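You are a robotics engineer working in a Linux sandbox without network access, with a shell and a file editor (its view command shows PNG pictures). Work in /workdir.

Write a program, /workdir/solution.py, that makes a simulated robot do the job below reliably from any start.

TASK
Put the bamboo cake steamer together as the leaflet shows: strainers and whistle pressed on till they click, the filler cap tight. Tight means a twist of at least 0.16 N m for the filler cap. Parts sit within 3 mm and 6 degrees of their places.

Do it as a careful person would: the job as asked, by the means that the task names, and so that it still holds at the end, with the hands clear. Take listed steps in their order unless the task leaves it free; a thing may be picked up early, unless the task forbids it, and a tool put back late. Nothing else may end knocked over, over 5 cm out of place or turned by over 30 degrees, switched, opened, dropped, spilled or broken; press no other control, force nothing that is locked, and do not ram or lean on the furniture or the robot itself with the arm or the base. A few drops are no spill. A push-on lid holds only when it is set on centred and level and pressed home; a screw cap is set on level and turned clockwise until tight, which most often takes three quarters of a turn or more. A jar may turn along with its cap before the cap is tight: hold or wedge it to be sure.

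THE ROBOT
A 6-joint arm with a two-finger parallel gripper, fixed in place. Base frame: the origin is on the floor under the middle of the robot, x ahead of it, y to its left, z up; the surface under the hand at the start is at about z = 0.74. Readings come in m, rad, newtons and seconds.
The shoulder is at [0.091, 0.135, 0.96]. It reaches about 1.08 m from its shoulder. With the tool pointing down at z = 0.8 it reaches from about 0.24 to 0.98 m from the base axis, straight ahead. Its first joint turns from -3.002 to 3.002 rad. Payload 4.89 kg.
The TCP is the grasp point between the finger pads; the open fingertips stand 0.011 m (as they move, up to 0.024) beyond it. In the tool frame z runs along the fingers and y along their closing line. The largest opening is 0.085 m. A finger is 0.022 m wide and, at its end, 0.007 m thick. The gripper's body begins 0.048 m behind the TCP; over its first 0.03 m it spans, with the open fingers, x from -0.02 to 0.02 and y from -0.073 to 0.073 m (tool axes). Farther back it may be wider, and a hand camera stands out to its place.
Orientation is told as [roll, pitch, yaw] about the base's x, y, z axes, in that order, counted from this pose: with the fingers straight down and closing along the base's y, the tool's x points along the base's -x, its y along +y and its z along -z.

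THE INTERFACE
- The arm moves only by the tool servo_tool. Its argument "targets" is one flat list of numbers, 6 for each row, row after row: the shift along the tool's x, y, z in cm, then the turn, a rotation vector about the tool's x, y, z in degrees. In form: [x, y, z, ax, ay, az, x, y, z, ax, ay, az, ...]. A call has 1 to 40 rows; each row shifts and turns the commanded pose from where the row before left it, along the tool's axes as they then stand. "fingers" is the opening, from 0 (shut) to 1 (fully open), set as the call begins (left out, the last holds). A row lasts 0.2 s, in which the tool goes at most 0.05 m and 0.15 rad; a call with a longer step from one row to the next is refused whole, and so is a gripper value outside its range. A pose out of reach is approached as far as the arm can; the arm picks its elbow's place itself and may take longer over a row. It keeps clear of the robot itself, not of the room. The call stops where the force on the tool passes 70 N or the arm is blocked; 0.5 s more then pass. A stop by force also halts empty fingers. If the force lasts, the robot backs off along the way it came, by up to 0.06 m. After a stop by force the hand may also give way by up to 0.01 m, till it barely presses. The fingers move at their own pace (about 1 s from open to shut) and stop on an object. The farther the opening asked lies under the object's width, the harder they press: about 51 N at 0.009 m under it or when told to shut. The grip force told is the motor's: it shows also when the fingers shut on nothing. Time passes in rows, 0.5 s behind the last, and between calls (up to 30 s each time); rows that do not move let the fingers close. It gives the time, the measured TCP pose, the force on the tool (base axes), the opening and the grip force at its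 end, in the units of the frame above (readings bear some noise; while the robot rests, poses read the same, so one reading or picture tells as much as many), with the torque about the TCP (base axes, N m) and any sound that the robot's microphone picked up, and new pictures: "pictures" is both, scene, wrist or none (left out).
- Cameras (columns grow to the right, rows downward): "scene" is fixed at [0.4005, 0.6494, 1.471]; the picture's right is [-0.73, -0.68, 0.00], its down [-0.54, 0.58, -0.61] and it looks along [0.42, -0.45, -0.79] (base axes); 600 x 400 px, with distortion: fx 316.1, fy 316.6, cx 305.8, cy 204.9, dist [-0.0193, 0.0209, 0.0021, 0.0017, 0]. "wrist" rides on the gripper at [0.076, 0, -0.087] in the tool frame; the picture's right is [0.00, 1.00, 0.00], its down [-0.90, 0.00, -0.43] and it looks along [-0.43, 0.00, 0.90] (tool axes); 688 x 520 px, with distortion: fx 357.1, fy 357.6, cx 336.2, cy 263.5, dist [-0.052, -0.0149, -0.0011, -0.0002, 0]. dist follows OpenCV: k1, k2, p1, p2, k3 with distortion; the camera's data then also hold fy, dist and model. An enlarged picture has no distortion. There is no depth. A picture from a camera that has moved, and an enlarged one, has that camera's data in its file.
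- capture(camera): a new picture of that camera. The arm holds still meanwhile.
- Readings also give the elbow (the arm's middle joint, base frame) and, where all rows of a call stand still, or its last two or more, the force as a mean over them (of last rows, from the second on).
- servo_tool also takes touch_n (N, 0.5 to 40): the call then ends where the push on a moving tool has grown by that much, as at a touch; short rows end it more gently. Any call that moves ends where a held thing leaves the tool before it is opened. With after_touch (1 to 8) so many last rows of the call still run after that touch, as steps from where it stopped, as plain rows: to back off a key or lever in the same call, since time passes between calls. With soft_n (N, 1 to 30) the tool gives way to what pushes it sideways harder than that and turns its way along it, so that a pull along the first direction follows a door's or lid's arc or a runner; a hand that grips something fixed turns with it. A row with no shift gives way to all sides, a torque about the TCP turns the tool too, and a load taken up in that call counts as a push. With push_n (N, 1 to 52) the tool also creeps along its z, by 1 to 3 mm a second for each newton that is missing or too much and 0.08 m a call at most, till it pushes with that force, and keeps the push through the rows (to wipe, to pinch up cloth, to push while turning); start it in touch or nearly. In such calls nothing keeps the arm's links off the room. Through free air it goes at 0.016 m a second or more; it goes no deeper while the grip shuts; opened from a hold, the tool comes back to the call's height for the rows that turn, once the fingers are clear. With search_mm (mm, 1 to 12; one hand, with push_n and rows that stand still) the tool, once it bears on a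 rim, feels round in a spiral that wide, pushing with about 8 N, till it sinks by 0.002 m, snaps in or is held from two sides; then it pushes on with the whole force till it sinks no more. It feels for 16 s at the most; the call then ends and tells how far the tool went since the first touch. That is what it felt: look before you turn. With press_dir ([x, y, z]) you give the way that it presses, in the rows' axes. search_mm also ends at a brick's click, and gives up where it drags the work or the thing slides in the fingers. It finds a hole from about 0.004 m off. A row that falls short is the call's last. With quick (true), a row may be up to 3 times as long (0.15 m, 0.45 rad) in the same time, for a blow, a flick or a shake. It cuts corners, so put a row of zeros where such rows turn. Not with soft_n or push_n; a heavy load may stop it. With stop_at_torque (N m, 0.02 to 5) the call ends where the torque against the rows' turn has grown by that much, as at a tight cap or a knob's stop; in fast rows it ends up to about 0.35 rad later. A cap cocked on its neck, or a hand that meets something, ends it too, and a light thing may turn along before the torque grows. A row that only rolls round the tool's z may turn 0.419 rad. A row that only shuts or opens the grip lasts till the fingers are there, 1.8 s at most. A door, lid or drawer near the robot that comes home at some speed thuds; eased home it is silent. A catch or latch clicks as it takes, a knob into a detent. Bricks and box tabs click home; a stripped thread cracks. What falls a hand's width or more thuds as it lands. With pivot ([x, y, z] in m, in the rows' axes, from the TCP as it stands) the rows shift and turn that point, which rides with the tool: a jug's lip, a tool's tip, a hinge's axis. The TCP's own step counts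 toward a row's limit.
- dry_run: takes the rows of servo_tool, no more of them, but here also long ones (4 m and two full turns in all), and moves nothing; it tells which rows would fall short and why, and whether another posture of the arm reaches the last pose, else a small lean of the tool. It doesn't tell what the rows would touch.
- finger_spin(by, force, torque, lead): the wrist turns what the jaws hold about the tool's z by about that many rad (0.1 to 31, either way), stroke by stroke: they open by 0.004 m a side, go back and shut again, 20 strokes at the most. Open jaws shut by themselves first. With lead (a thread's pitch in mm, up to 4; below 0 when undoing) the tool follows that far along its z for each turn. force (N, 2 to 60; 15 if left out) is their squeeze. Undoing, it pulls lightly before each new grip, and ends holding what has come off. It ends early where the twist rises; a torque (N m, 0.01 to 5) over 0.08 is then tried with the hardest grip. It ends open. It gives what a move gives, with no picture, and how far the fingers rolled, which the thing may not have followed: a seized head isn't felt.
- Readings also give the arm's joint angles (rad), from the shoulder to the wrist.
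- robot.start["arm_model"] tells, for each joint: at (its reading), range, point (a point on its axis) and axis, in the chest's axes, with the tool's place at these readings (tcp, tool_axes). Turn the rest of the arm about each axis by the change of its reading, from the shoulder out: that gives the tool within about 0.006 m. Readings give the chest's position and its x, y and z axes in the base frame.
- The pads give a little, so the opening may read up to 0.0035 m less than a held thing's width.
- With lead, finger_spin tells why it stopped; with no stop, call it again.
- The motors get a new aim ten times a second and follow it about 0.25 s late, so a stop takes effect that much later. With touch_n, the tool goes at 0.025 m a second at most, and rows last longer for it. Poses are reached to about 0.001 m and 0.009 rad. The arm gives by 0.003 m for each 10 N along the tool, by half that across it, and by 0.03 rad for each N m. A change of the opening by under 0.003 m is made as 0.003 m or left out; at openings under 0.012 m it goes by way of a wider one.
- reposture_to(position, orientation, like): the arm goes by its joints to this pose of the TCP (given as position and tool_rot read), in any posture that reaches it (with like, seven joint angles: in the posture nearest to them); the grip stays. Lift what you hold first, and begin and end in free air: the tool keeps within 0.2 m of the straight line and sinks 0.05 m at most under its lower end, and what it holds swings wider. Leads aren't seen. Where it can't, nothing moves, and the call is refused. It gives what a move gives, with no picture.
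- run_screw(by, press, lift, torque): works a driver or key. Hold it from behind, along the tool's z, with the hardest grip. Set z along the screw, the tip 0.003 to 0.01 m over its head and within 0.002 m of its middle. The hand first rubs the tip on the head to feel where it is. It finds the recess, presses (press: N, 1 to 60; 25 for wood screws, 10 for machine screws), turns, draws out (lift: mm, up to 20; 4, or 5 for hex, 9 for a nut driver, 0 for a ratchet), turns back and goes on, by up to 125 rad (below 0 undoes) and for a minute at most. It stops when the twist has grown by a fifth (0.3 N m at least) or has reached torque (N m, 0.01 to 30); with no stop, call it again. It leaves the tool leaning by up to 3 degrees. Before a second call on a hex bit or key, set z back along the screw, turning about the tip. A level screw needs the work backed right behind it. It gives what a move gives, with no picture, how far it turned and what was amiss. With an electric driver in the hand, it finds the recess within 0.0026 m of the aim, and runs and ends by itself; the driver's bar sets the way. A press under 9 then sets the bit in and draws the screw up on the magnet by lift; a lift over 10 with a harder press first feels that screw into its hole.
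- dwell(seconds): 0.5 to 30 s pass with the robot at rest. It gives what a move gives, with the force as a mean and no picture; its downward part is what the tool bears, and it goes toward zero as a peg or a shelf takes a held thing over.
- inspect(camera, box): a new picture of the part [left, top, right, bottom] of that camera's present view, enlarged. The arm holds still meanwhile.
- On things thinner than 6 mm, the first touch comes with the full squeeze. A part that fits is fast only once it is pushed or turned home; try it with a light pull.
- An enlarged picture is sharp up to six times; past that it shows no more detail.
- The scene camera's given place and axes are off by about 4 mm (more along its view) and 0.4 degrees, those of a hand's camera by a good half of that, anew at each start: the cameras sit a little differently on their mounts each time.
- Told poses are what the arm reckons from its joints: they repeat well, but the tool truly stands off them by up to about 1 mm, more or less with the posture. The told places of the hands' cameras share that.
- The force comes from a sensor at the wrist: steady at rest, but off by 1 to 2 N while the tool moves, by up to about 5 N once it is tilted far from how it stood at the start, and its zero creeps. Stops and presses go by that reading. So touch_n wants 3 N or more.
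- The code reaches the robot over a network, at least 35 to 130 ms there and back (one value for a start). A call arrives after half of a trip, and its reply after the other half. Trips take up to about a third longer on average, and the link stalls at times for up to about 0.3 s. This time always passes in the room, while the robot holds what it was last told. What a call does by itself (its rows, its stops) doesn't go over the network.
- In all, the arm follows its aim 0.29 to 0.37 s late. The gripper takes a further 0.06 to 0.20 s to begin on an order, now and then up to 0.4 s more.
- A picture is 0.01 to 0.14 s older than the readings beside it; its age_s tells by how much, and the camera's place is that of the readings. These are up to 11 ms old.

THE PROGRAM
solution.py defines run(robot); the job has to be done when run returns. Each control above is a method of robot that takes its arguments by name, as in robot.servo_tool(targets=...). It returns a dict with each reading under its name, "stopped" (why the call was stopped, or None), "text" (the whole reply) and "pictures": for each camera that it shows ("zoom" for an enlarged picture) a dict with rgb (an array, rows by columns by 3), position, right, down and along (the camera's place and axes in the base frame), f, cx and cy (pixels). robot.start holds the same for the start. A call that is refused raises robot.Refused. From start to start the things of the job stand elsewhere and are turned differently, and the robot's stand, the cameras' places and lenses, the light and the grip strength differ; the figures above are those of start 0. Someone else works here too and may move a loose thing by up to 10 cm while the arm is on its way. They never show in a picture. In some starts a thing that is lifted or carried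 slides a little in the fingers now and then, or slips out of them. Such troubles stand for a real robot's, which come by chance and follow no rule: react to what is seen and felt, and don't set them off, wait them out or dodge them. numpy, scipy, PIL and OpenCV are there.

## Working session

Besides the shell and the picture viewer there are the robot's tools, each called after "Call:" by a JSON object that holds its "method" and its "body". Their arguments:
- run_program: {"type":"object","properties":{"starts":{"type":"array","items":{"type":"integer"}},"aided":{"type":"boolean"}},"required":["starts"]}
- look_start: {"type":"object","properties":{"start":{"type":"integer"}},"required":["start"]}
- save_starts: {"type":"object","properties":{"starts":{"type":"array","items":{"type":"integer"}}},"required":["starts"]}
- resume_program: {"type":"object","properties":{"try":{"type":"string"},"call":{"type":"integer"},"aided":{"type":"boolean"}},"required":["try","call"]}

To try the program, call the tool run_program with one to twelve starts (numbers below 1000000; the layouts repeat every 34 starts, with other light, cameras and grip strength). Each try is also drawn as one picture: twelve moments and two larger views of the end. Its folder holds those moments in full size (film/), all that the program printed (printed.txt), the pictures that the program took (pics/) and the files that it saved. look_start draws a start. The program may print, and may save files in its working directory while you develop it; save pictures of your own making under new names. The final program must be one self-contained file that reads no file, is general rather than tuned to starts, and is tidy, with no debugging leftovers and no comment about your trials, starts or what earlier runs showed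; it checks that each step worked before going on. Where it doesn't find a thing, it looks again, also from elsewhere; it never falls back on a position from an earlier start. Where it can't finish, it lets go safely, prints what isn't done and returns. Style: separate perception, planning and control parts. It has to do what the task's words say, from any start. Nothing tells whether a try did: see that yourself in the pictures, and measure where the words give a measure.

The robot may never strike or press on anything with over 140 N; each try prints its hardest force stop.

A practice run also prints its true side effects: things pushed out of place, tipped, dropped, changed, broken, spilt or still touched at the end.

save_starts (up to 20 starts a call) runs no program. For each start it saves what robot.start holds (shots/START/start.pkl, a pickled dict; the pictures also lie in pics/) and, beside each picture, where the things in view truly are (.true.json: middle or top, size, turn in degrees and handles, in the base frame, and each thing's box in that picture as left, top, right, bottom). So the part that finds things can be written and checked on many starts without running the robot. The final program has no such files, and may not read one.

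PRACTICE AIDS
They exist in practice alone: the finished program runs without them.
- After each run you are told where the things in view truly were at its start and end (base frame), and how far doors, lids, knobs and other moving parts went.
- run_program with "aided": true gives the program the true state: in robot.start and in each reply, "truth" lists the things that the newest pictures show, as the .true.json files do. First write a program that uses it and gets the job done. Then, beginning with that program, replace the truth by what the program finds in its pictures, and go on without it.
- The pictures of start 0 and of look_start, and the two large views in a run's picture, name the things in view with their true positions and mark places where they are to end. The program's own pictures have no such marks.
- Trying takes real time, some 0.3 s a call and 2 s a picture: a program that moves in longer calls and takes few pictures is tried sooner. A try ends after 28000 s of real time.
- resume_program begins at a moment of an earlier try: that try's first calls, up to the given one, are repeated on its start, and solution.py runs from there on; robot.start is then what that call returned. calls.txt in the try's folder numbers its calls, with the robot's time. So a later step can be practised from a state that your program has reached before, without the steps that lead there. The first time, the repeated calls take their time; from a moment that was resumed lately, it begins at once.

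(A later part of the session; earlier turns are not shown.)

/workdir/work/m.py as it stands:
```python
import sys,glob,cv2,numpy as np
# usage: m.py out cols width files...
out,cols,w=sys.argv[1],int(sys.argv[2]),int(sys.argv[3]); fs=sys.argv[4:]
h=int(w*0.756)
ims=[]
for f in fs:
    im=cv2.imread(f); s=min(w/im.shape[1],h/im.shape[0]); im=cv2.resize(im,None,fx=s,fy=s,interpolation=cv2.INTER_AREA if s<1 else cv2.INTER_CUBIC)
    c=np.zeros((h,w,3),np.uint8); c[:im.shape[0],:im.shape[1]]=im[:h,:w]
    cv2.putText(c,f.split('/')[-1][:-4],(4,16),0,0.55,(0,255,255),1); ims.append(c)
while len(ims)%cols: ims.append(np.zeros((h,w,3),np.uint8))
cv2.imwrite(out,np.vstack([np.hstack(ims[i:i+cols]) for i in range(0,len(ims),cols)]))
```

View /workdir/runs/009_start11/film.png

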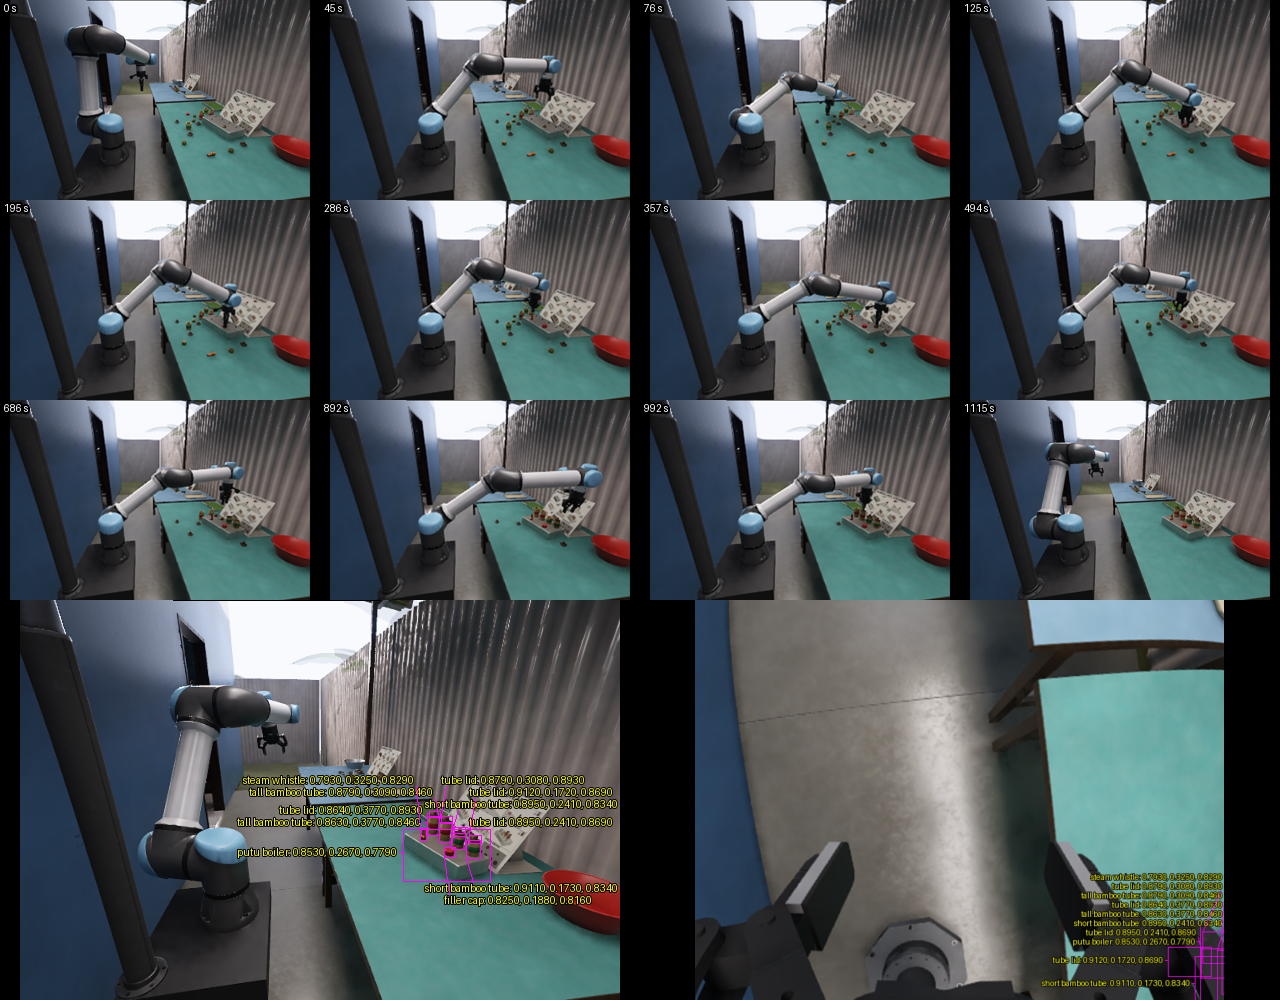

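```bash
cd /workdir/runs/009_start11; cat printed.txt; grep -v PIC log.txt | sed -n '18,125p' | cut -c1-230 | sed 's/  */ /g'
```

```text
calls 477 pics 68 real 1233 cpu 7
===== filler cap
33 t70 travel<pick_up<fetch 32 {'fingers': 0.635} p [0.6799 0.591 0.8539] F [-0.1 1. 0.6] M [-0.12 0. 0.01] gap 0.0544 
35 t71 slide<pick_up<fetch 2 p [0.6799 0.591 0.8539] F [-0.1 0.9 0.3] M [-0.11 0. 0.01] gap 0.0544 
36 t76 slide<pick_up<fetch 19 {'touch_n': 5} p [0.6799 0.5913 0.7656] F [0.7 0.7 0.8] M [-0.09 0.12 0.01] gap 0.0544 
37 t78 set_fingers<pick_up<fetch 4 {'fingers': 0.0} p [0.6798 0.5914 0.7657] F [0.7 0.9 1.1] M [-0.11 0.13 0.01] gap 0.0336 
38 t80 slide<pick_up<fetch 6 p [0.6794 0.5909 0.8546] F [0.7 1.5 0.8] M [-0.21 0.11 -0.02] gap 0.0336 
39 t84 travel<look_at<slide_on 20 p [0.8839 0.1945 0.9095] F [0. 0.8 0.7] M [-0.06 0.01 0.01] gap 0.0336 
 IN HAND filler cap off mm [-0.2 0.5 -0. ] tilt 0 expected 0.3 
41 t86 travel<slide_on 7 p [0.8261 0.1888 0.8704] F [0.3 0.4 0.6] M [-0.03 0.04 0.01] gap 0.0336 
42 t88 slide<slide_on 4 p [0.826 0.1888 0.85 ] F [0.5 0.4 1.2] M [-0.07 0.1 0.01] gap 0.0336 
43 t92 slide<slide_on 17 {'touch_n': 4} p [0.8252 0.1887 0.8379] F [0. 0.9 1.6] M [-0.18 0.1 0.01] gap 0.0336 STOP stopped in row 15: the force on the tool changed by as much as was ask 
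44 t93 bear_down<screw_tight 3 {'push_n': 6} p [0.8252 0.1887 0.8379] F [-4.2 0.7 5.6] M [-0.13 0.14 0.03] gap 0.0336 
45 t94 slide<rise<ease_off<let_go<screw_tight 2 p [0.8252 0.1887 0.8378] F [-4.1 -0.3 4. ] M [0.02 0.07 0.03] gap 0.0336 
46 t95 slide<rise<ease_off<let_go<screw_tight 2 p [0.8252 0.1887 0.8378] F [-4.9 -3. 3.1] M [ 0. 0.09 -0.01] gap 0.0336 
47 t98 set_fingers<let_go<screw_tight 4 {'fingers': 0.541} p [0.8252 0.1886 0.8378] F [0.3 0.6 1.2] M [-0.08 0.07 0. ] gap 0.0464 
48 t99 withdraw<let_go<screw_tight 5 p [0.8264 0.1891 0.8601] F [ 0.6 0.1 -0.1] M [0. 0.09 0. ] gap 0.0464 
49 t106 travel<screw_tight 27 {'fingers': 0.588} p [0.8262 0.1892 0.8666] F [0.3 0.9 1.2] M [-0.13 0.05 -0.02] gap 0.0504 
50 t108 slide<screw_tight 7 {'touch_n': 6} p [0.8262 0.1891 0.8386] F [0. 0.5 2. ] M [-0.06 0.01 0.02] gap 0.0504 
51 t110 set_fingers<screw_tight 4 {'fingers': 0.0} p [0.8259 0.1886 0.8387] F [-0.9 -2. 1.5] M [-0.11 -0.02 0. ] gap 0.0336 
52 t118 bear_down<screw_tight 40 {'push_n': 5, 'stop_at_torque': 0.12} p [0.8253 0.1889 0.8377] F [-4.5 -0.7 5.5] M [-0.07 0.01 0.02] gap 0.0336 
53 t124 bear_down<screw_tight 25 {'push_n': 5, 'stop_at_torque': 0.12} p [0.8259 0.189 0.8368] F [-4.6 0.2 4.8] M [-0.19 0.05 0.03] gap 0.0336 
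54 t125 slide<rise<ease_off<screw_tight 2 p [0.8259 0.1891 0.8368] F [-4. 0.5 3. ] M [-0.21 0.06 0. ] gap 0.0336 
55 t127 set_fingers<screw_tight 4 {'fingers': 0.588} p [0.8259 0.1891 0.8368] F [0.2 1.2 0.6] M [-0.18 0.04 0. ] gap 0.0504 
56 t136 screw_tight 40 p [0.8267 0.1885 0.8373] F [0.2 0.9 0.8] M [-0.14 0.06 0. ] gap 0.0504 
57 t142 screw_tight 26 p [0.8265 0.1885 0.8371] F [ 0.8 -0.2 1. ] M [0.04 0.14 0. ] gap 0.0504 
58 t143 slide<screw_tight 2 {'touch_n': 6} p [0.8266 0.1884 0.8351] F [ 0.4 0.7 -0.3] M [-0.09 0.06 0. ] gap 0.0504 
59 t145 set_fingers<screw_tight 4 {'fingers': 0.0} p [0.8266 0.1883 0.8353] F [0.2 0.5 0.5] M [-0.15 0.05 -0.02] gap 0.0336 
60 t158 bear_down<screw_tight 40 {'push_n': 5, 'stop_at_torque': 0.12} p [0.8248 0.1891 0.8341] F [-6.8 0.6 5.7] M [0.01 0.2 0.04] gap 0.0336 
61 t164 bear_down<screw_tight 25 {'push_n': 5, 'stop_at_torque': 0.12} p [0.8265 0.1891 0.8334] F [-3.8 2.7 2.2] M [-0.11 -0.09 0.02] gap 0.0336 
62 t165 slide<rise<ease_off<screw_tight 2 p [0.8265 0.1891 0.8334] F [-4.2 3. 2.5] M [-0.1 -0.08 0.01] gap 0.0336 
63 t166 slide<rise<ease_off<screw_tight 2 p [0.8265 0.1891 0.8334] F [-3.8 3.3 0.9] M [-0.13 -0.12 0. ] gap 0.0336 
64 t168 set_fingers<screw_tight 4 {'fingers': 0.588} p [0.8276 0.1876 0.8336] F [-0.1 0.1 1.2] M [0.01 0.01 0. ] gap 0.0504 
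65 t177 screw_tight 40 p [0.8257 0.1894 0.8361] F [0.1 1.1 0.7] M [-0.16 0. -0.01] gap 0.0504 
66 t183 screw_tight 26 p [0.8257 0.1893 0.8357] F [0. 0.3 1.1] M [-0.04 0. 0.01] gap 0.0504 
67 t184 slide<screw_tight 2 {'touch_n': 6} p [0.8255 0.1892 0.8339] F [0.1 1. 1.1] M [-0.12 0.02 0. ] gap 0.0504 
68 t186 set_fingers<screw_tight 4 {'fingers': 0.0} p [0.8254 0.1887 0.834 ] F [-0.2 -1.6 1.1] M [-0.15 0.1 0. ] gap 0.0336 
69 t195 bear_down<screw_tight 40 {'push_n': 5, 'stop_at_torque': 0.12} p [0.8256 0.1888 0.8329] F [-4.3 -1.6 5.2] M [0.07 0.08 0.03] gap 0.0332 
70 t201 bear_down<screw_tight 25 {'push_n': 5, 'stop_at_torque': 0.12} p [0.8257 0.1887 0.832 ] F [-3.4 -0.4 5.2] M [-0.31 0.18 0.04] gap 0.0332 
71 t202 slide<rise<ease_off<screw_tight 2 p [0.8257 0.1887 0.832 ] F [-4. 0.2 3.9] M [-0.13 0.13 0.03] gap 0.0332 
72 t203 slide<rise<ease_off<screw_tight 2 p [0.8257 0.1888 0.832 ] F [-4. 0.7 2.2] M [-0.13 0.09 0.04] gap 0.0332 
73 t205 set_fingers<screw_tight 4 {'fingers': 0.588} p [0.8267 0.1887 0.8321] F [0.3 0. 0.9] M [0.02 0.06 0. ] gap 0.0504 
74 t214 screw_tight 40 p [0.8264 0.1888 0.8354] F [-0.1 0.4 0.8] M [-0.06 0.01 -0.01] gap 0.0504 
75 t219 screw_tight 26 p [0.8262 0.1891 0.8354] F [-0.4 0.8 0.7] M [-0.11 -0.05 -0.01] gap 0.0504 
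76 t220 slide<screw_tight 2 {'touch_n': 6} p [0.8263 0.189 0.8335] F [0.4 0.7 0.6] M [-0.1 0.09 -0.01] gap 0.0504 
77 t223 set_fingers<screw_tight 4 {'fingers': 0.0} p [0.8261 0.1885 0.8337] F [-0.6 -2.2 1.2] M [-0.11 0.08 -0.02] gap 0.0336 
78 t227 bear_down<screw_tight 40 {'push_n': 5, 'stop_at_torque': 0.12} p [0.8254 0.1883 0.8333] F [0.3 0.3 2. ] M [-0.16 0.03 -0.14] gap 0.0336 STOP stopped in row 18: the torque grew by the amount asked; the commanded 
79 t228 screw_tight 2 p [0.8254 0.1883 0.8333] F [0.3 0.2 1.5] M [-0.07 0.05 0.14] gap 0.0336 
80 t229 screw_tight 2 p [0.8254 0.1883 0.8333] F [0.4 1.1 1.6] M [-0.18 0.08 0.16] gap 0.0336 
81 t230 screw_tight 2 p [0.8254 0.1883 0.8333] F [0.6 0.4 1. ] M [-0.1 0.09 0.17] gap 0.0336 
82 t231 screw_tight 2 p [0.8254 0.1883 0.8332] F [-0.2 0.3 0.9] M [-0.08 -0.01 0.17] gap 0.0336 
83 t232 screw_tight 2 p [0.8253 0.1883 0.8332] F [0.6 0.2 1. ] M [-0.07 0.09 0.21] gap 0.0336 
84 t234 screw_tight 2 p [0.8253 0.1883 0.8332] F [0.4 0.9 1.4] M [-0.15 0.06 0.23] gap 0.0336 
85 t235 screw_tight 2 p [0.8253 0.1883 0.8332] F [0.4 0.1 0.9] M [-0.04 0.07 0.25] gap 0.0336 
86 t236 set_fingers<let_go<screw_tight 4 {'fingers': 0.541} p [0.8253 0.1883 0.8332] F [0.6 0.8 1.1] M [-0.1 0.11 0. ] gap 0.0456 
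87 t238 withdraw<let_go<screw_tight 5 p [0.8255 0.1884 0.8645] F [0.1 0.8 0.5] M [-0.11 0.03 -0.03] gap 0.0456 
88 t240 travel<look_at 7 {'fingers': 0.588} p [0.8409 0.2424 0.9366] F [ 0.7 0.5 -0.1] M [-0.06 0.11 -0.01] gap 0.0496 
 RESULT filler cap [0.1 0.3 0.5] tilt 0 [0.806, 0.825]
===== steam whistle
90 t249 travel<pick_up<fetch 40 {'fingers': 0.418} p [ 0.5873 -0.017 0.8565] F [ 1.6 -0.6 1.3] M [0.06 0.29 0.11] gap 0.0356 
91 t250 travel<pick_up<fetch 1 {'fingers': 0.418} p [ 0.5886 -0.0194 0.8566] F [ 1.6 -0.7 1.3] M [0.03 0.28 0.13] gap 0.0356 
93 t252 slide<pick_up<fetch 2 p [ 0.5886 -0.0195 0.8567] F [ 1.8 -1.2 1.3] M [0.07 0.29 0.2 ] gap 0.0356 
94 t256 slide<pick_up<fetch 20 {'touch_n': 5} p [ 0.5884 -0.0193 0.7661] F [ 0.8 -1.2 1.9] M [0.07 0.31 0.2 ] gap 0.0356 
95 t258 set_fingers<pick_up<fetch 4 {'fingers': 0.0} p [ 0.5883 -0.0193 0.7661] F [ 1. -1.3 2. ] M [0.07 0.31 0.2 ] gap 0.016 
96 t261 slide<pick_up<fetch 7 p [ 0.5889 -0.0202 0.8567] F [ 1. -0.1 0.5] M [0.01 0.22 0.05] gap 0.016 
97 t269 travel<look_at<slide_on 37 p [0.8496 0.3401 0.9106] F [-0.4 0. 0.3] M [ 0. -0.06 0.01] gap 0.016 
 IN HAND steam whistle off mm [-1.1 -0.1 1.1] tilt 40 expected 39.9 
99 t272 travel<slide_on 10 p [0.7774 0.3205 0.8923] F [ 1.5 -0.9 1. ] M [0.08 0.31 0.14] gap 0.016 
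100 t273 slide<slide_on 4 p [0.7776 0.3216 0.8704] F [0.9 0. 1.3] M [-0.05 0.27 0.03] gap 0.016 
101 t278 slide<slide_on 21 {'touch_n': 4} p [0.7771 0.3214 0.8542] F [ 0.5 -1.1 1.6] M [0.07 0.15 0.11] gap 0.016 STOP stopped in row 21: the force on the tool changed by as much as was ask 
102 t280 set_fingers<let_go 4 {'fingers': 0.324} p [0.777 0.3214 0.8543] F [ 0.8 -0.8 1.2] M [0.06 0.19 0.1 ] gap 0.0276 
103 t282 withdraw<let_go 6 p [0.7772 0.3215 0.8858] F [ 1.2 -0.9 0.7] M [0.08 0.2 0.11] gap 0.0276 
104 t286 travel<press_home 18 {'fingers': 0.0} p [0.7948 0.3252 0.8955] F [0.2 0.8 0.8] M [-0.1 0.05 0. ] gap 0.0 
105 t288 slide<press_home 6 p [0.7948 0.3251 0.8821] F [0. 0.4 1.6] M [-0.06 0. -0.03] gap 0.0 
106 t291 slide<press_home 11 {'touch_n': 4} p [0.7948 0.3254 0.8772] F [0.1 0.9 2.4] M [-0.12 0.03 0.02] gap 0.0 STOP stopped in row 10: the force on the tool changed by as much as was ask 
107 t292 bear_down<press_home 3 {'push_n': 12} p [0.795 0.3255 0.877 ] F [-0.8 0.5 11.1] M [-0.14 0.14 0.02] gap 0.0 
108 t293 bear_down<press_home 3 {'push_n': 22} p [0.795 0.3257 0.8768] F [-1.7 -0.3 21.5] M [-0.11 0.19 0.02] gap 0.0 
109 t294 bear_down<press_home 3 {'push_n': 32} p [0.7944 0.3251 0.876 ] F [-6.6 -1.2 30.8] M [-0.19 0.33 0.01] gap 0.0 HEARD snap 
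110 t296 slide<rise<ease_off<press_home 2 p [0.7952 0.3253 0.8761] F [-0.2 -0.5 13.7] M [-0.1 0.15 0.03] gap 0.0 
111 t297 slide<rise<ease_off<press_home 2 p [0.7952 0.3253 0.8761] F [1. 0.1 8.5] M [-0.13 0.05 0.03] gap 0.0 
112 t298 slide<rise<ease_off<press_home 2 p [0.7952 0.3253 0.8761] F [2. 0.3 5. ] M [-0.12 0.05 0.05] gap 0.0 
113 t299 slide<rise<ease_off<press_home 2 p [0.7948 0.3253 0.8761] F [2.3 0.4 3.6] M [-0.13 0.04 0.05] gap 0.0 
114 t300 withdraw<press_home 4 p [0.7941 0.3254 0.8931] F [1.3 0.2 0.4] M [-0.02 0.2 -0.02] gap 0.0 
115 t302 travel<look_at 7 {'fingers': 0.588} p [0.8481 0.3373 0.9632] F [-0.1 0.2 -0.2] M [-0.03 0.01 0. ] gap 0.05 
 RESULT steam whistle [-0.4 -0.1 -0. ] tilt 0 [0.806, 0.852]
===== brass strainer 1
117 t307 travel<pick_up<fetch 16 {'fingers': 0.588} p [0.4899 0.1196 0.8557] F [0.9 1.1 1. ] M [-0.16 0.14 0.01] gap 0.05 
119 t308 slide<pick_up<fetch 2 p [0.49 0.1196 0.8557] F [0.7 1. 0.9] M [-0.15 0.12 0.01] gap 0.05 
120 t313 slide<pick_up<fetch 19 {'touch_n': 5} p [0.4893 0.1197 0.7678] F [ 0. -0.6 1.4] M [0.11 0.01 0.01] gap 0.05 
121 t315 set_fingers<pick_up<fetch 4 {'fingers': 0.0} p [0.4893 0.1197 0.7679] F [ 0.9 -0.7 1.3] M [0.06 0.12 0.02] gap 0.0296 
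122 t317 slide<pick_up<fetch 6 p [0.4894 0.1196 0.8559] F [-0.4 -0.3 -0.2] M [ 0.06 -0.02 -0.01] gap 0.0296 
123 t322 travel<look_at<slide_on 21 p [0.9114 0.1145 0.9096] F [-0.1 0.9 1.2] M [-0.11 0.03 0.03] gap 0.0296 
 IN HAND brass strainer off mm [-0.4 -0.4 0.6] tilt 0 expected 0.3 
125 t326 travel<slide_on 16 p [0.9119 0.1723 0.8719] F [0.7 0. 1. ] M [-0.01 0.13 -0.01] gap 0.0296 
126 t327 slide<slide_on 4 p [0.9116 0.1722 0.8522] F [ 0.1 0.7 -0.1] M [-0.08 0.04 0. ] gap 0.0296 
127 t330 slide<slide_on 21 {'touch_n': 4} p [0.9113 0.1725 0.8436] F [-0.6 0.9 0.2] M [-0.02 0.02 0. ] gap 0.0296 STOP stopped in row 12: the force on the tool changed by as much as was ask 
128 t339 bear_down<slide_on 3 {'push_n': 9, 'search_mm': 5} p [0.911 0.173 0.8355] F [-0.1 0.2 1.7] M [-0.02 0.06 0. ] gap 0.0296 STOP stopped in row 3: it sank and bears again, or is held from two sides; 
129 t341 set_fingers<let_go 4 {'fingers': 0.494} p [0.9109 0.1731 0.8344] F [-0.6 -0.1 1.3] M [ 0. -0.08 0. ] gap 0.0416 
130 t342 withdraw<let_go 5 p [0.911 0.1729 0.8576] F [-0.6 0.7 1.1] M [-0.1 -0.07 -0.02] gap 0.0416 
131 t346 travel<press_home 14 {'fingers': 0.0} p [0.9122 0.1729 0.8695] F [ 0.2 -0.1 1. ] M [-0.01 0.03 0. ] gap 0.0 
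132 t348 slide<press_home 6 p [0.912 0.1729 0.8584] F [0.8 0.6 0.9] M [-0.1 0.14 -0.01] gap 0.0 
133 t350 slide<press_home 11 {'touch_n': 4} p [0.9118 0.1727 0.8523] F [0.5 0.6 1.4] M [-0.09 0.09 0.02] gap 0.0 STOP stopped in row 10: the force on the tool changed by as much as was ask 
134 t352 bear_down<press_home 3 {'push_n': 12} p [0.9118 0.1727 0.8522] F [-1.3 0.4 11. ] M [-0.07 0.22 0.02] gap 0.0 
135 t353 bear_down<press_home 3 {'push_n': 22} p [0.9118 0.1727 0.852 ] F [-4. 0.2 21.7] M [-0.06 0.3 0.01] gap 0.0 
136 t354 bear_down<press_home 3 {'push_n': 32} p [0.9118 0.1728 0.8519] F [-6.6 -0.1 31.4] M [-0.04 0.41 0.01] gap 0.0 
137 t356 bear_down<press_home 3 {'push_n': 42} p [0.911 0.1727 0.8511] F [-9.3 -0.2 39.5] M [-0.01 0.46 0.01] gap 0.0 HEARD snap 
138 t357 slide<rise<ease_off<press_home 2 p [0.9122 0.1728 0.851 ] F [-1.3 0.1 20.8] M [0.08 0.23 0. ] gap 0.0 
139 t358 slide<rise<ease_off<press_home 2 p [0.9122 0.1729 0.8511] F [ 0.5 0.4 10.7] M [0.02 0.08 0. ] gap 0.0 
140 t359 slide<rise<ease_off<press_home 2 p [0.9122 0.1729 0.8512] F [1.4 0.3 6. ] M [ 0.03 -0.01 0.01] gap 0.0 
```

```bash
cd /workdir/runs/009_start11; grep -v PIC log.txt | awk '/===== short bamboo tube 1/,/===== short bamboo tube 2/' | cut -c1-200 | sed 's/  */ /g' | grep -v ease_off; grep -v PIC log.txt | awk '/===== tube lid 1/,/===== tube lid 2/' | cut -c1-200 | sed 's/  */ /g' | grep -v ease_off; grep -E 'RESULT|IN HAND|MOVED|search|HEARD|<slide_on .*touch' log.txt | cut -c1-170 | sed 's/  */ /g;s/stopped in row//;s/the force on the tool changed.*//'
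```

```text
===== short bamboo tube 1
224 t544 travel<pick_up<fetch 21 {'fingers': 0.729} p [0.5899 0.3124 0.8535] F [0.3 0.6 0.1] M [-0.06 0.04 0. ] gap 0.062 
226 t545 slide<pick_up<fetch 2 p [0.5899 0.3123 0.8534] F [0.3 0.4 0.5] M [-0.04 0.03 0. ] gap 0.062 
227 t549 slide<pick_up<fetch 15 {'touch_n': 5} p [0.5897 0.3122 0.7849] F [ 0.4 -0.2 0.5] M [0.03 0.07 0.02] gap 0.062 
228 t551 set_fingers<pick_up<fetch 4 {'fingers': 0.0} p [0.5896 0.3122 0.7851] F [ 0.2 -0.3 0.9] M [0.04 0.04 0.02] gap 0.0416 
229 t553 slide<pick_up<fetch 5 p [0.5891 0.313 0.8536] F [ 0.8 0.4 -0.1] M [-0.04 0.14 0. ] gap 0.0416 
230 t559 travel<look_at<slide_on 27 p [0.9108 0.1156 0.9185] F [-0.1 0.5 0.5] M [-0.05 0. 0. ] gap 0.0416 
 IN HAND short bamboo tube off mm [0.4 0.3 1.5] tilt 0 expected 0.3 
232 t562 travel<slide_on 14 p [0.9115 0.173 0.8976] F [-0.3 -0.1 0.6] M [-0.01 -0.02 0.01] gap 0.0416 
233 t564 slide<slide_on 4 p [0.9109 0.1729 0.8773] F [0. 0.3 0.7] M [-0.03 0.02 0.02] gap 0.0416 
234 t571 slide<slide_on 32 {'touch_n': 4} p [0.9112 0.173 0.8513] F [0.5 1. 0.3] M [-0.12 0.07 0.03] gap 0.0416 STOP stopped in row 31: the force on the tool changed by as much as was ask 
235 t572 set_fingers<let_go 4 {'fingers': 0.635} p [0.9113 0.173 0.8513] F [0.6 0.8 0.1] M [-0.1 0.1 0.03] gap 0.0544 
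236 t574 withdraw<let_go 6 p [0.9111 0.1729 0.8899] F [-0.1 1.2 0.5] M [-0.17 0.01 0. ] gap 0.0544 
237 t577 travel<press_home 10 {'fingers': 0.0} p [0.911 0.1731 0.9053] F [ 0.8 -0.6 0.2] M [0.07 0.13 0.03] gap 0.0 
238 t579 slide<press_home 6 p [0.911 0.173 0.8925] F [0.1 0.6 0.4] M [-0.08 0.04 0.01] gap 0.0 
239 t582 slide<press_home 11 {'touch_n': 4} p [0.9111 0.1731 0.8831] F [0.2 0.6 0.2] M [-0.06 0.06 0.03] gap 0.0 
240 t583 bear_down<press_home 3 {'push_n': 12} p [0.9111 0.173 0.8691] F [-0.1 -0.4 1. ] M [0.06 0.02 0.02] gap 0.0 
241 t584 bear_down<press_home 3 {'push_n': 22} p [0.9111 0.1729 0.8542] F [0.8 0.5 0.6] M [-0.06 0.14 0.03] gap 0.0 
242 t586 bear_down<press_home 3 {'push_n': 32} p [0.911 0.173 0.851] F [-4.9 0.3 25.2] M [-0.11 0.25 0.01] gap 0.0 
243 t587 bear_down<press_home 3 {'push_n': 42} p [0.9109 0.173 0.851 ] F [-8.1 -0.3 40.4] M [-0.04 0.43 0. ] gap 0.0 
244 t588 bear_down<press_home 3 {'push_n': 52} p [0.9109 0.173 0.8509] F [-10.4 -0.5 51. ] M [-0.04 0.55 0.01] gap 0.0 
249 t595 withdraw<press_home 7 p [0.9109 0.1728 0.9024] F [-0.6 0.7 0.6] M [-0.07 -0.08 0. ] gap 0.0 
250 t599 travel<look_at 16 {'fingers': 0.588} p [0.9116 0.1161 0.9741] F [-0.2 -0.3 0.3] M [0.05 0. 0. ] gap 0.05 
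 RESULT short bamboo tube 1 [ 0.3 0.4 -0. ] tilt 0 [0.806, 0.862]
===== short bamboo tube 2
===== tube lid 1
345 t838 travel<pick_up<fetch 18 {'fingers': 0.412} p [0.5699 0.2212 0.8582] F [0.8 0.4 1. ] M [-0.05 0.11 -0.01] gap 0.0356 
347 t840 slide<pick_up<fetch 2 p [0.5699 0.2212 0.8582] F [0.9 0.1 1. ] M [-0.01 0.12 0. ] gap 0.0356 
348 t844 slide<pick_up<fetch 17 {'touch_n': 5} p [0.5698 0.2209 0.7821] F [-0.4 0.2 1.7] M [-0.03 -0.05 0.01] gap 0.0356 
349 t846 set_fingers<pick_up<fetch 4 {'fingers': 0.0} p [0.5698 0.2209 0.7822] F [-0.2 0.8 1.2] M [-0.12 -0.01 0.02] gap 0.0148 
350 t848 slide<pick_up<fetch 6 p [0.5694 0.2217 0.8572] F [0.7 0.9 0.4] M [-0.14 0.1 -0.03] gap 0.0148 
351 t853 travel<look_at<slide_on 22 p [0.8958 0.2302 0.9528] F [-0.2 0.3 0.8] M [-0.04 -0.01 -0.03] gap 0.0148 
 IN HAND tube lid off mm [-0.7 -0.3 1.2] tilt 0 expected 0.3 
353 t858 travel<slide_on 20 p [0.9108 0.1721 0.9304] F [0. 0.1 1. ] M [-0.02 0.01 -0.01] gap 0.0148 
354 t859 slide<slide_on 4 p [0.9108 0.1721 0.9105] F [0.4 0.3 0.9] M [-0.06 0.05 0. ] gap 0.0148 
355 t863 slide<slide_on 18 {'touch_n': 4} p [0.9108 0.172 0.896 ] F [0.1 0.6 1.5] M [-0.09 0.01 -0.01] gap 0.0148 STOP stopped in row 18: the force on the tool changed by as much as was ask 
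356 t865 set_fingers<let_go 4 {'fingers': 0.318} p [0.9108 0.172 0.896 ] F [0.4 0.7 1.2] M [-0.09 0.07 -0.01] gap 0.0272 
357 t867 withdraw<let_go 5 p [0.9111 0.1722 0.9163] F [0. 0.6 0.2] M [-0.09 0. -0.04] gap 0.0272 
358 t871 travel<press_home 19 {'fingers': 0.0} p [0.9108 0.1731 0.9285] F [ 0.9 -0.2 0.1] M [ 0.03 0.13 -0.01] gap 0.0 
359 t873 slide<press_home 6 p [0.9108 0.173 0.9159] F [0.4 0.6 0.1] M [-0.11 0.07 -0.01] gap 0.0 
360 t876 slide<press_home 11 {'touch_n': 4} p [0.9109 0.1731 0.9089] F [1.1 0.7 1.1] M [-0.09 0.14 -0.01] gap 0.0 STOP stopped in row 11: the force on the tool changed by as much as was ask 
361 t877 bear_down<press_home 3 {'push_n': 12} p [0.9109 0.1731 0.9089] F [-0.2 0.1 11. ] M [0. 0.16 0. ] gap 0.0 
362 t879 bear_down<press_home 3 {'push_n': 22} p [0.9109 0.1731 0.9088] F [-2.2 0.3 21.1] M [-0.04 0.17 0. ] gap 0.0 
363 t880 bear_down<press_home 3 {'push_n': 32} p [0.9109 0.1731 0.9088] F [-4.4 0.3 30.8] M [-0.07 0.25 -0.02] gap 0.0 
364 t881 bear_down<press_home 3 {'push_n': 42} p [0.9109 0.1731 0.9087] F [-6.7 0. 41. ] M [-0.05 0.31 -0.01] gap 0.0 
365 t883 bear_down<press_home 3 {'push_n': 52} p [0.9109 0.1731 0.9086] F [-7.8 0.1 51. ] M [-0.08 0.38 -0.01] gap 0.0 
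370 t888 withdraw<press_home 4 p [0.9109 0.173 0.925 ] F [0.1 0.1 0.3] M [-0.03 0. -0.01] gap 0.0 
371 t892 travel<look_at 16 {'fingers': 0.588} p [0.9109 0.0897 0.9796] F [0.8 0.6 1.4] M [-0.17 0.1 0.01] gap 0.05 
 RESULT tube lid 1 [ 1.3 -0.6 -0.7] tilt 0 [0.854, 0.885]
===== tube lid 2
 IN HAND filler cap off mm [-0.2 0.5 -0. ] tilt 0 expected 0.3 
43 t92 slide<slide_on 17 {'touch_n': 4} p [0.8252 0.1887 0.8379] F [0. 0.9 1.6] M [-0.18 0.1 0.01] gap 0.0336 STOP  15: 
 RESULT filler cap [0.1 0.3 0.5] tilt 0 [0.806, 0.825]
 IN HAND steam whistle off mm [-1.1 -0.1 1.1] tilt 40 expected 39.9 
101 t278 slide<slide_on 21 {'touch_n': 4} p [0.7771 0.3214 0.8542] F [ 0.5 -1.1 1.6] M [0.07 0.15 0.11] gap 0.016 STOP  21: 
109 t294 bear_down<press_home 3 {'push_n': 32} p [0.7944 0.3251 0.876 ] F [-6.6 -1.2 30.8] M [-0.19 0.33 0.01] gap 0.0 HEARD snap 
 RESULT steam whistle [-0.4 -0.1 -0. ] tilt 0 [0.806, 0.852]
 IN HAND brass strainer off mm [-0.4 -0.4 0.6] tilt 0 expected 0.3 
127 t330 slide<slide_on 21 {'touch_n': 4} p [0.9113 0.1725 0.8436] F [-0.6 0.9 0.2] M [-0.02 0.02 0. ] gap 0.0296 STOP  12: the force on the tool chang
128 t339 bear_down<slide_on 3 {'push_n': 9, 'search_mm': 5} p [0.911 0.173 0.8355] F [-0.1 0.2 1.7] M [-0.02 0.06 0. ] gap 0.0296 STOP  3: it sank an
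137 t356 bear_down<press_home 3 {'push_n': 42} p [0.911 0.1727 0.8511] F [-9.3 -0.2 39.5] M [-0.01 0.46 0.01] gap 0.0 HEARD snap 
 RESULT brass strainer 1 [-0.7 -0.6 0.5] tilt 0 [0.806, 0.827]
 BOILER MOVED [-0.001 0. ]
 IN HAND brass strainer off mm [-0.4 -0.3 -0.1] tilt 1 expected 0.3 
155 t394 slide<slide_on 21 {'touch_n': 4} p [0.895 0.2408 0.835 ] F [0.3 0.5 1.6] M [-0.07 0.04 0. ] gap 0.0296 STOP  21: 
162 t410 bear_down<press_home 3 {'push_n': 22} p [0.8949 0.2405 0.8511] F [-4.9 -0.4 19.9] M [-0.14 0.24 0.01] gap 0.0 HEARD snap 
 RESULT brass strainer 2 [0. 0.2 0.5] tilt 0 [0.806, 0.827]
 IN HAND brass strainer off mm [ 0.1 0.4 -0.9] tilt 0 expected 0.3 
180 t450 slide<slide_on 21 {'touch_n': 4} p [0.8796 0.3087 0.8342] F [0.5 0.5 1.4] M [-0.04 0.06 0. ] gap 0.0296 STOP  21: 
188 t467 bear_down<press_home 3 {'push_n': 32} p [0.8798 0.3086 0.851 ] F [-2.5 -0.9 31.3] M [-0.13 0.41 0.03] gap 0.0 HEARD snap 
 RESULT brass strainer 3 [0.8 0. 0.5] tilt 0 [0.806, 0.827]
 IN HAND brass strainer off mm [-0.8 0.4 -0.5] tilt 1 expected 0.3 
206 t502 slide<slide_on 21 {'touch_n': 4} p [0.8656 0.3828 0.8409] F [0.4 0.8 0.2] M [-0.01 0.08 0. ] gap 0.0296 STOP  15: 
207 t509 bear_down<slide_on 3 {'push_n': 9, 'search_mm': 5} p [0.8645 0.3839 0.8359] F [-0.3 -1. 1.7] M [ 0.14 0.2 -0.01] gap 0.0296 STOP  3: it sank an
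216 t529 bear_down<press_home 3 {'push_n': 42} p [0.8635 0.3771 0.851 ] F [-7.2 -2.5 41.3] M [-0.05 0.46 0.01] gap 0.0 HEARD snap 
 RESULT brass strainer 4 [-0.5 -0.2 0.5] tilt 0 [0.806, 0.827]
 IN HAND short bamboo tube off mm [0.4 0.3 1.5] tilt 0 expected 0.3 
234 t571 slide<slide_on 32 {'touch_n': 4} p [0.9112 0.173 0.8513] F [0.5 1. 0.3] M [-0.12 0.07 0.03] gap 0.0416 STOP  31: 
 RESULT short bamboo tube 1 [ 0.3 0.4 -0. ] tilt 0 [0.806, 0.862]
 IN HAND short bamboo tube off mm [-1.5 -0.2 -1.2] tilt 16 expected 19.7 
263 t633 slide<slide_on 32 {'touch_n': 4} p [0.8938 0.2446 0.8604] F [ 0.2 -0.5 0.4] M [0.09 0.09 0.01] gap 0.0404 STOP  23: 
264 t651 bear_down<slide_on 3 {'push_n': 9, 'search_mm': 5} p [0.8939 0.2418 0.8533] F [7.6 2.1 6. ] M [ 0.16 -0.19 -0.09] gap 0.0404 
 RESULT short bamboo tube 2 [-1. 0.2 -0. ] tilt 0 [0.806, 0.862]
 IN HAND tall bamboo tube off mm [-1.2 0.1 0.1] tilt 0 expected 0.1 
295 t717 slide<slide_on 32 {'touch_n': 4} p [0.8784 0.3094 0.8916] F [0.2 0.7 0.5] M [ 0.06 0.16 -0.02] gap 0.0404 STOP  15: 
296 t724 bear_down<slide_on 3 {'push_n': 9, 'search_mm': 5} p [0.8762 0.3092 0.8751] F [0.7 0.3 0.2] M [0.1 0.03 0.02] gap 0.0404 STOP  3: it sank and bear
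 RESULT tall bamboo tube 3 [-0.2 0. -0. ] tilt 0 [0.806, 0.886]
 IN HAND tall bamboo tube off mm [ 1.1 -0.1 0.2] tilt 20 expected 19.8 
324 t780 slide<slide_on 32 {'touch_n': 4} p [0.8623 0.378 0.8939] F [ 0.1 -0.3 1.8] M [-0.2 -0.02 0.02] gap 0.0412 STOP  15: the force on the tool chang
325 t799 bear_down<slide_on 3 {'push_n': 9, 'search_mm': 5} p [0.8611 0.3782 0.8768] F [ 6.9 -8.1 9.3] M [-0.45 -0.08 -0.03] gap 0.0408 
 RESULT tall bamboo tube 4 [-0.5 -0.2 -0. ] tilt 0 [0.806, 0.886]
 IN HAND tube lid off mm [-0.7 -0.3 1.2] tilt 0 expected 0.3 
355 t863 slide<slide_on 18 {'touch_n': 4} p [0.9108 0.172 0.896 ] F [0.1 0.6 1.5] M [-0.09 0.01 -0.01] gap 0.0148 STOP  18: 
 RESULT tube lid 1 [ 1.3 -0.6 -0.7] tilt 0 [0.854, 0.885]
 IN HAND tube lid off mm [ 0.4 0.1 -0.1] tilt 0 expected 0.2 
383 t922 slide<slide_on 18 {'touch_n': 4} p [0.8957 0.241 0.8949] F [ 0.6 -0.1 1.2] M [0.01 0.09 0. ] gap 0.0148 STOP  18: 
 RESULT tube lid 2 [ 0. 0.2 -0.7] tilt 0 [0.854, 0.885]
 IN HAND tube lid off mm [ 0.6 0.5 -0. ] tilt 0 expected 0.2 
411 t978 slide<slide_on 18 {'touch_n': 4} p [0.8789 0.3081 0.9194] F [0.4 0.9 1.5] M [-0.15 0.06 0. ] gap 0.0148 STOP  18: 
 RESULT tube lid 3 [-0.2 -1. -0.7] tilt 0 [0.878, 0.909]
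 IN HAND tube lid off mm [ 0.3 -0.5 0.3] tilt 1 expected 0.3 
439 t1038 slide<slide_on 18 {'touch_n': 4} p [0.8658 0.382 0.92 ] F [ 1.3 -0.3 1.9] M [0.02 0.19 0.02] gap 0.0148 STOP  18: 
 RESULT tube lid 4 [ 0.5 -0.2 -0.7] tilt 0 [0.878, 0.909]
```

```bash
cd /workdir/runs/009_start11; python3 ../../work/m.py ../../work/a.png 5 380 $(ls pics/*wrist.png | sed -n 2,17p) plan.png
```

```text
(no output)
```

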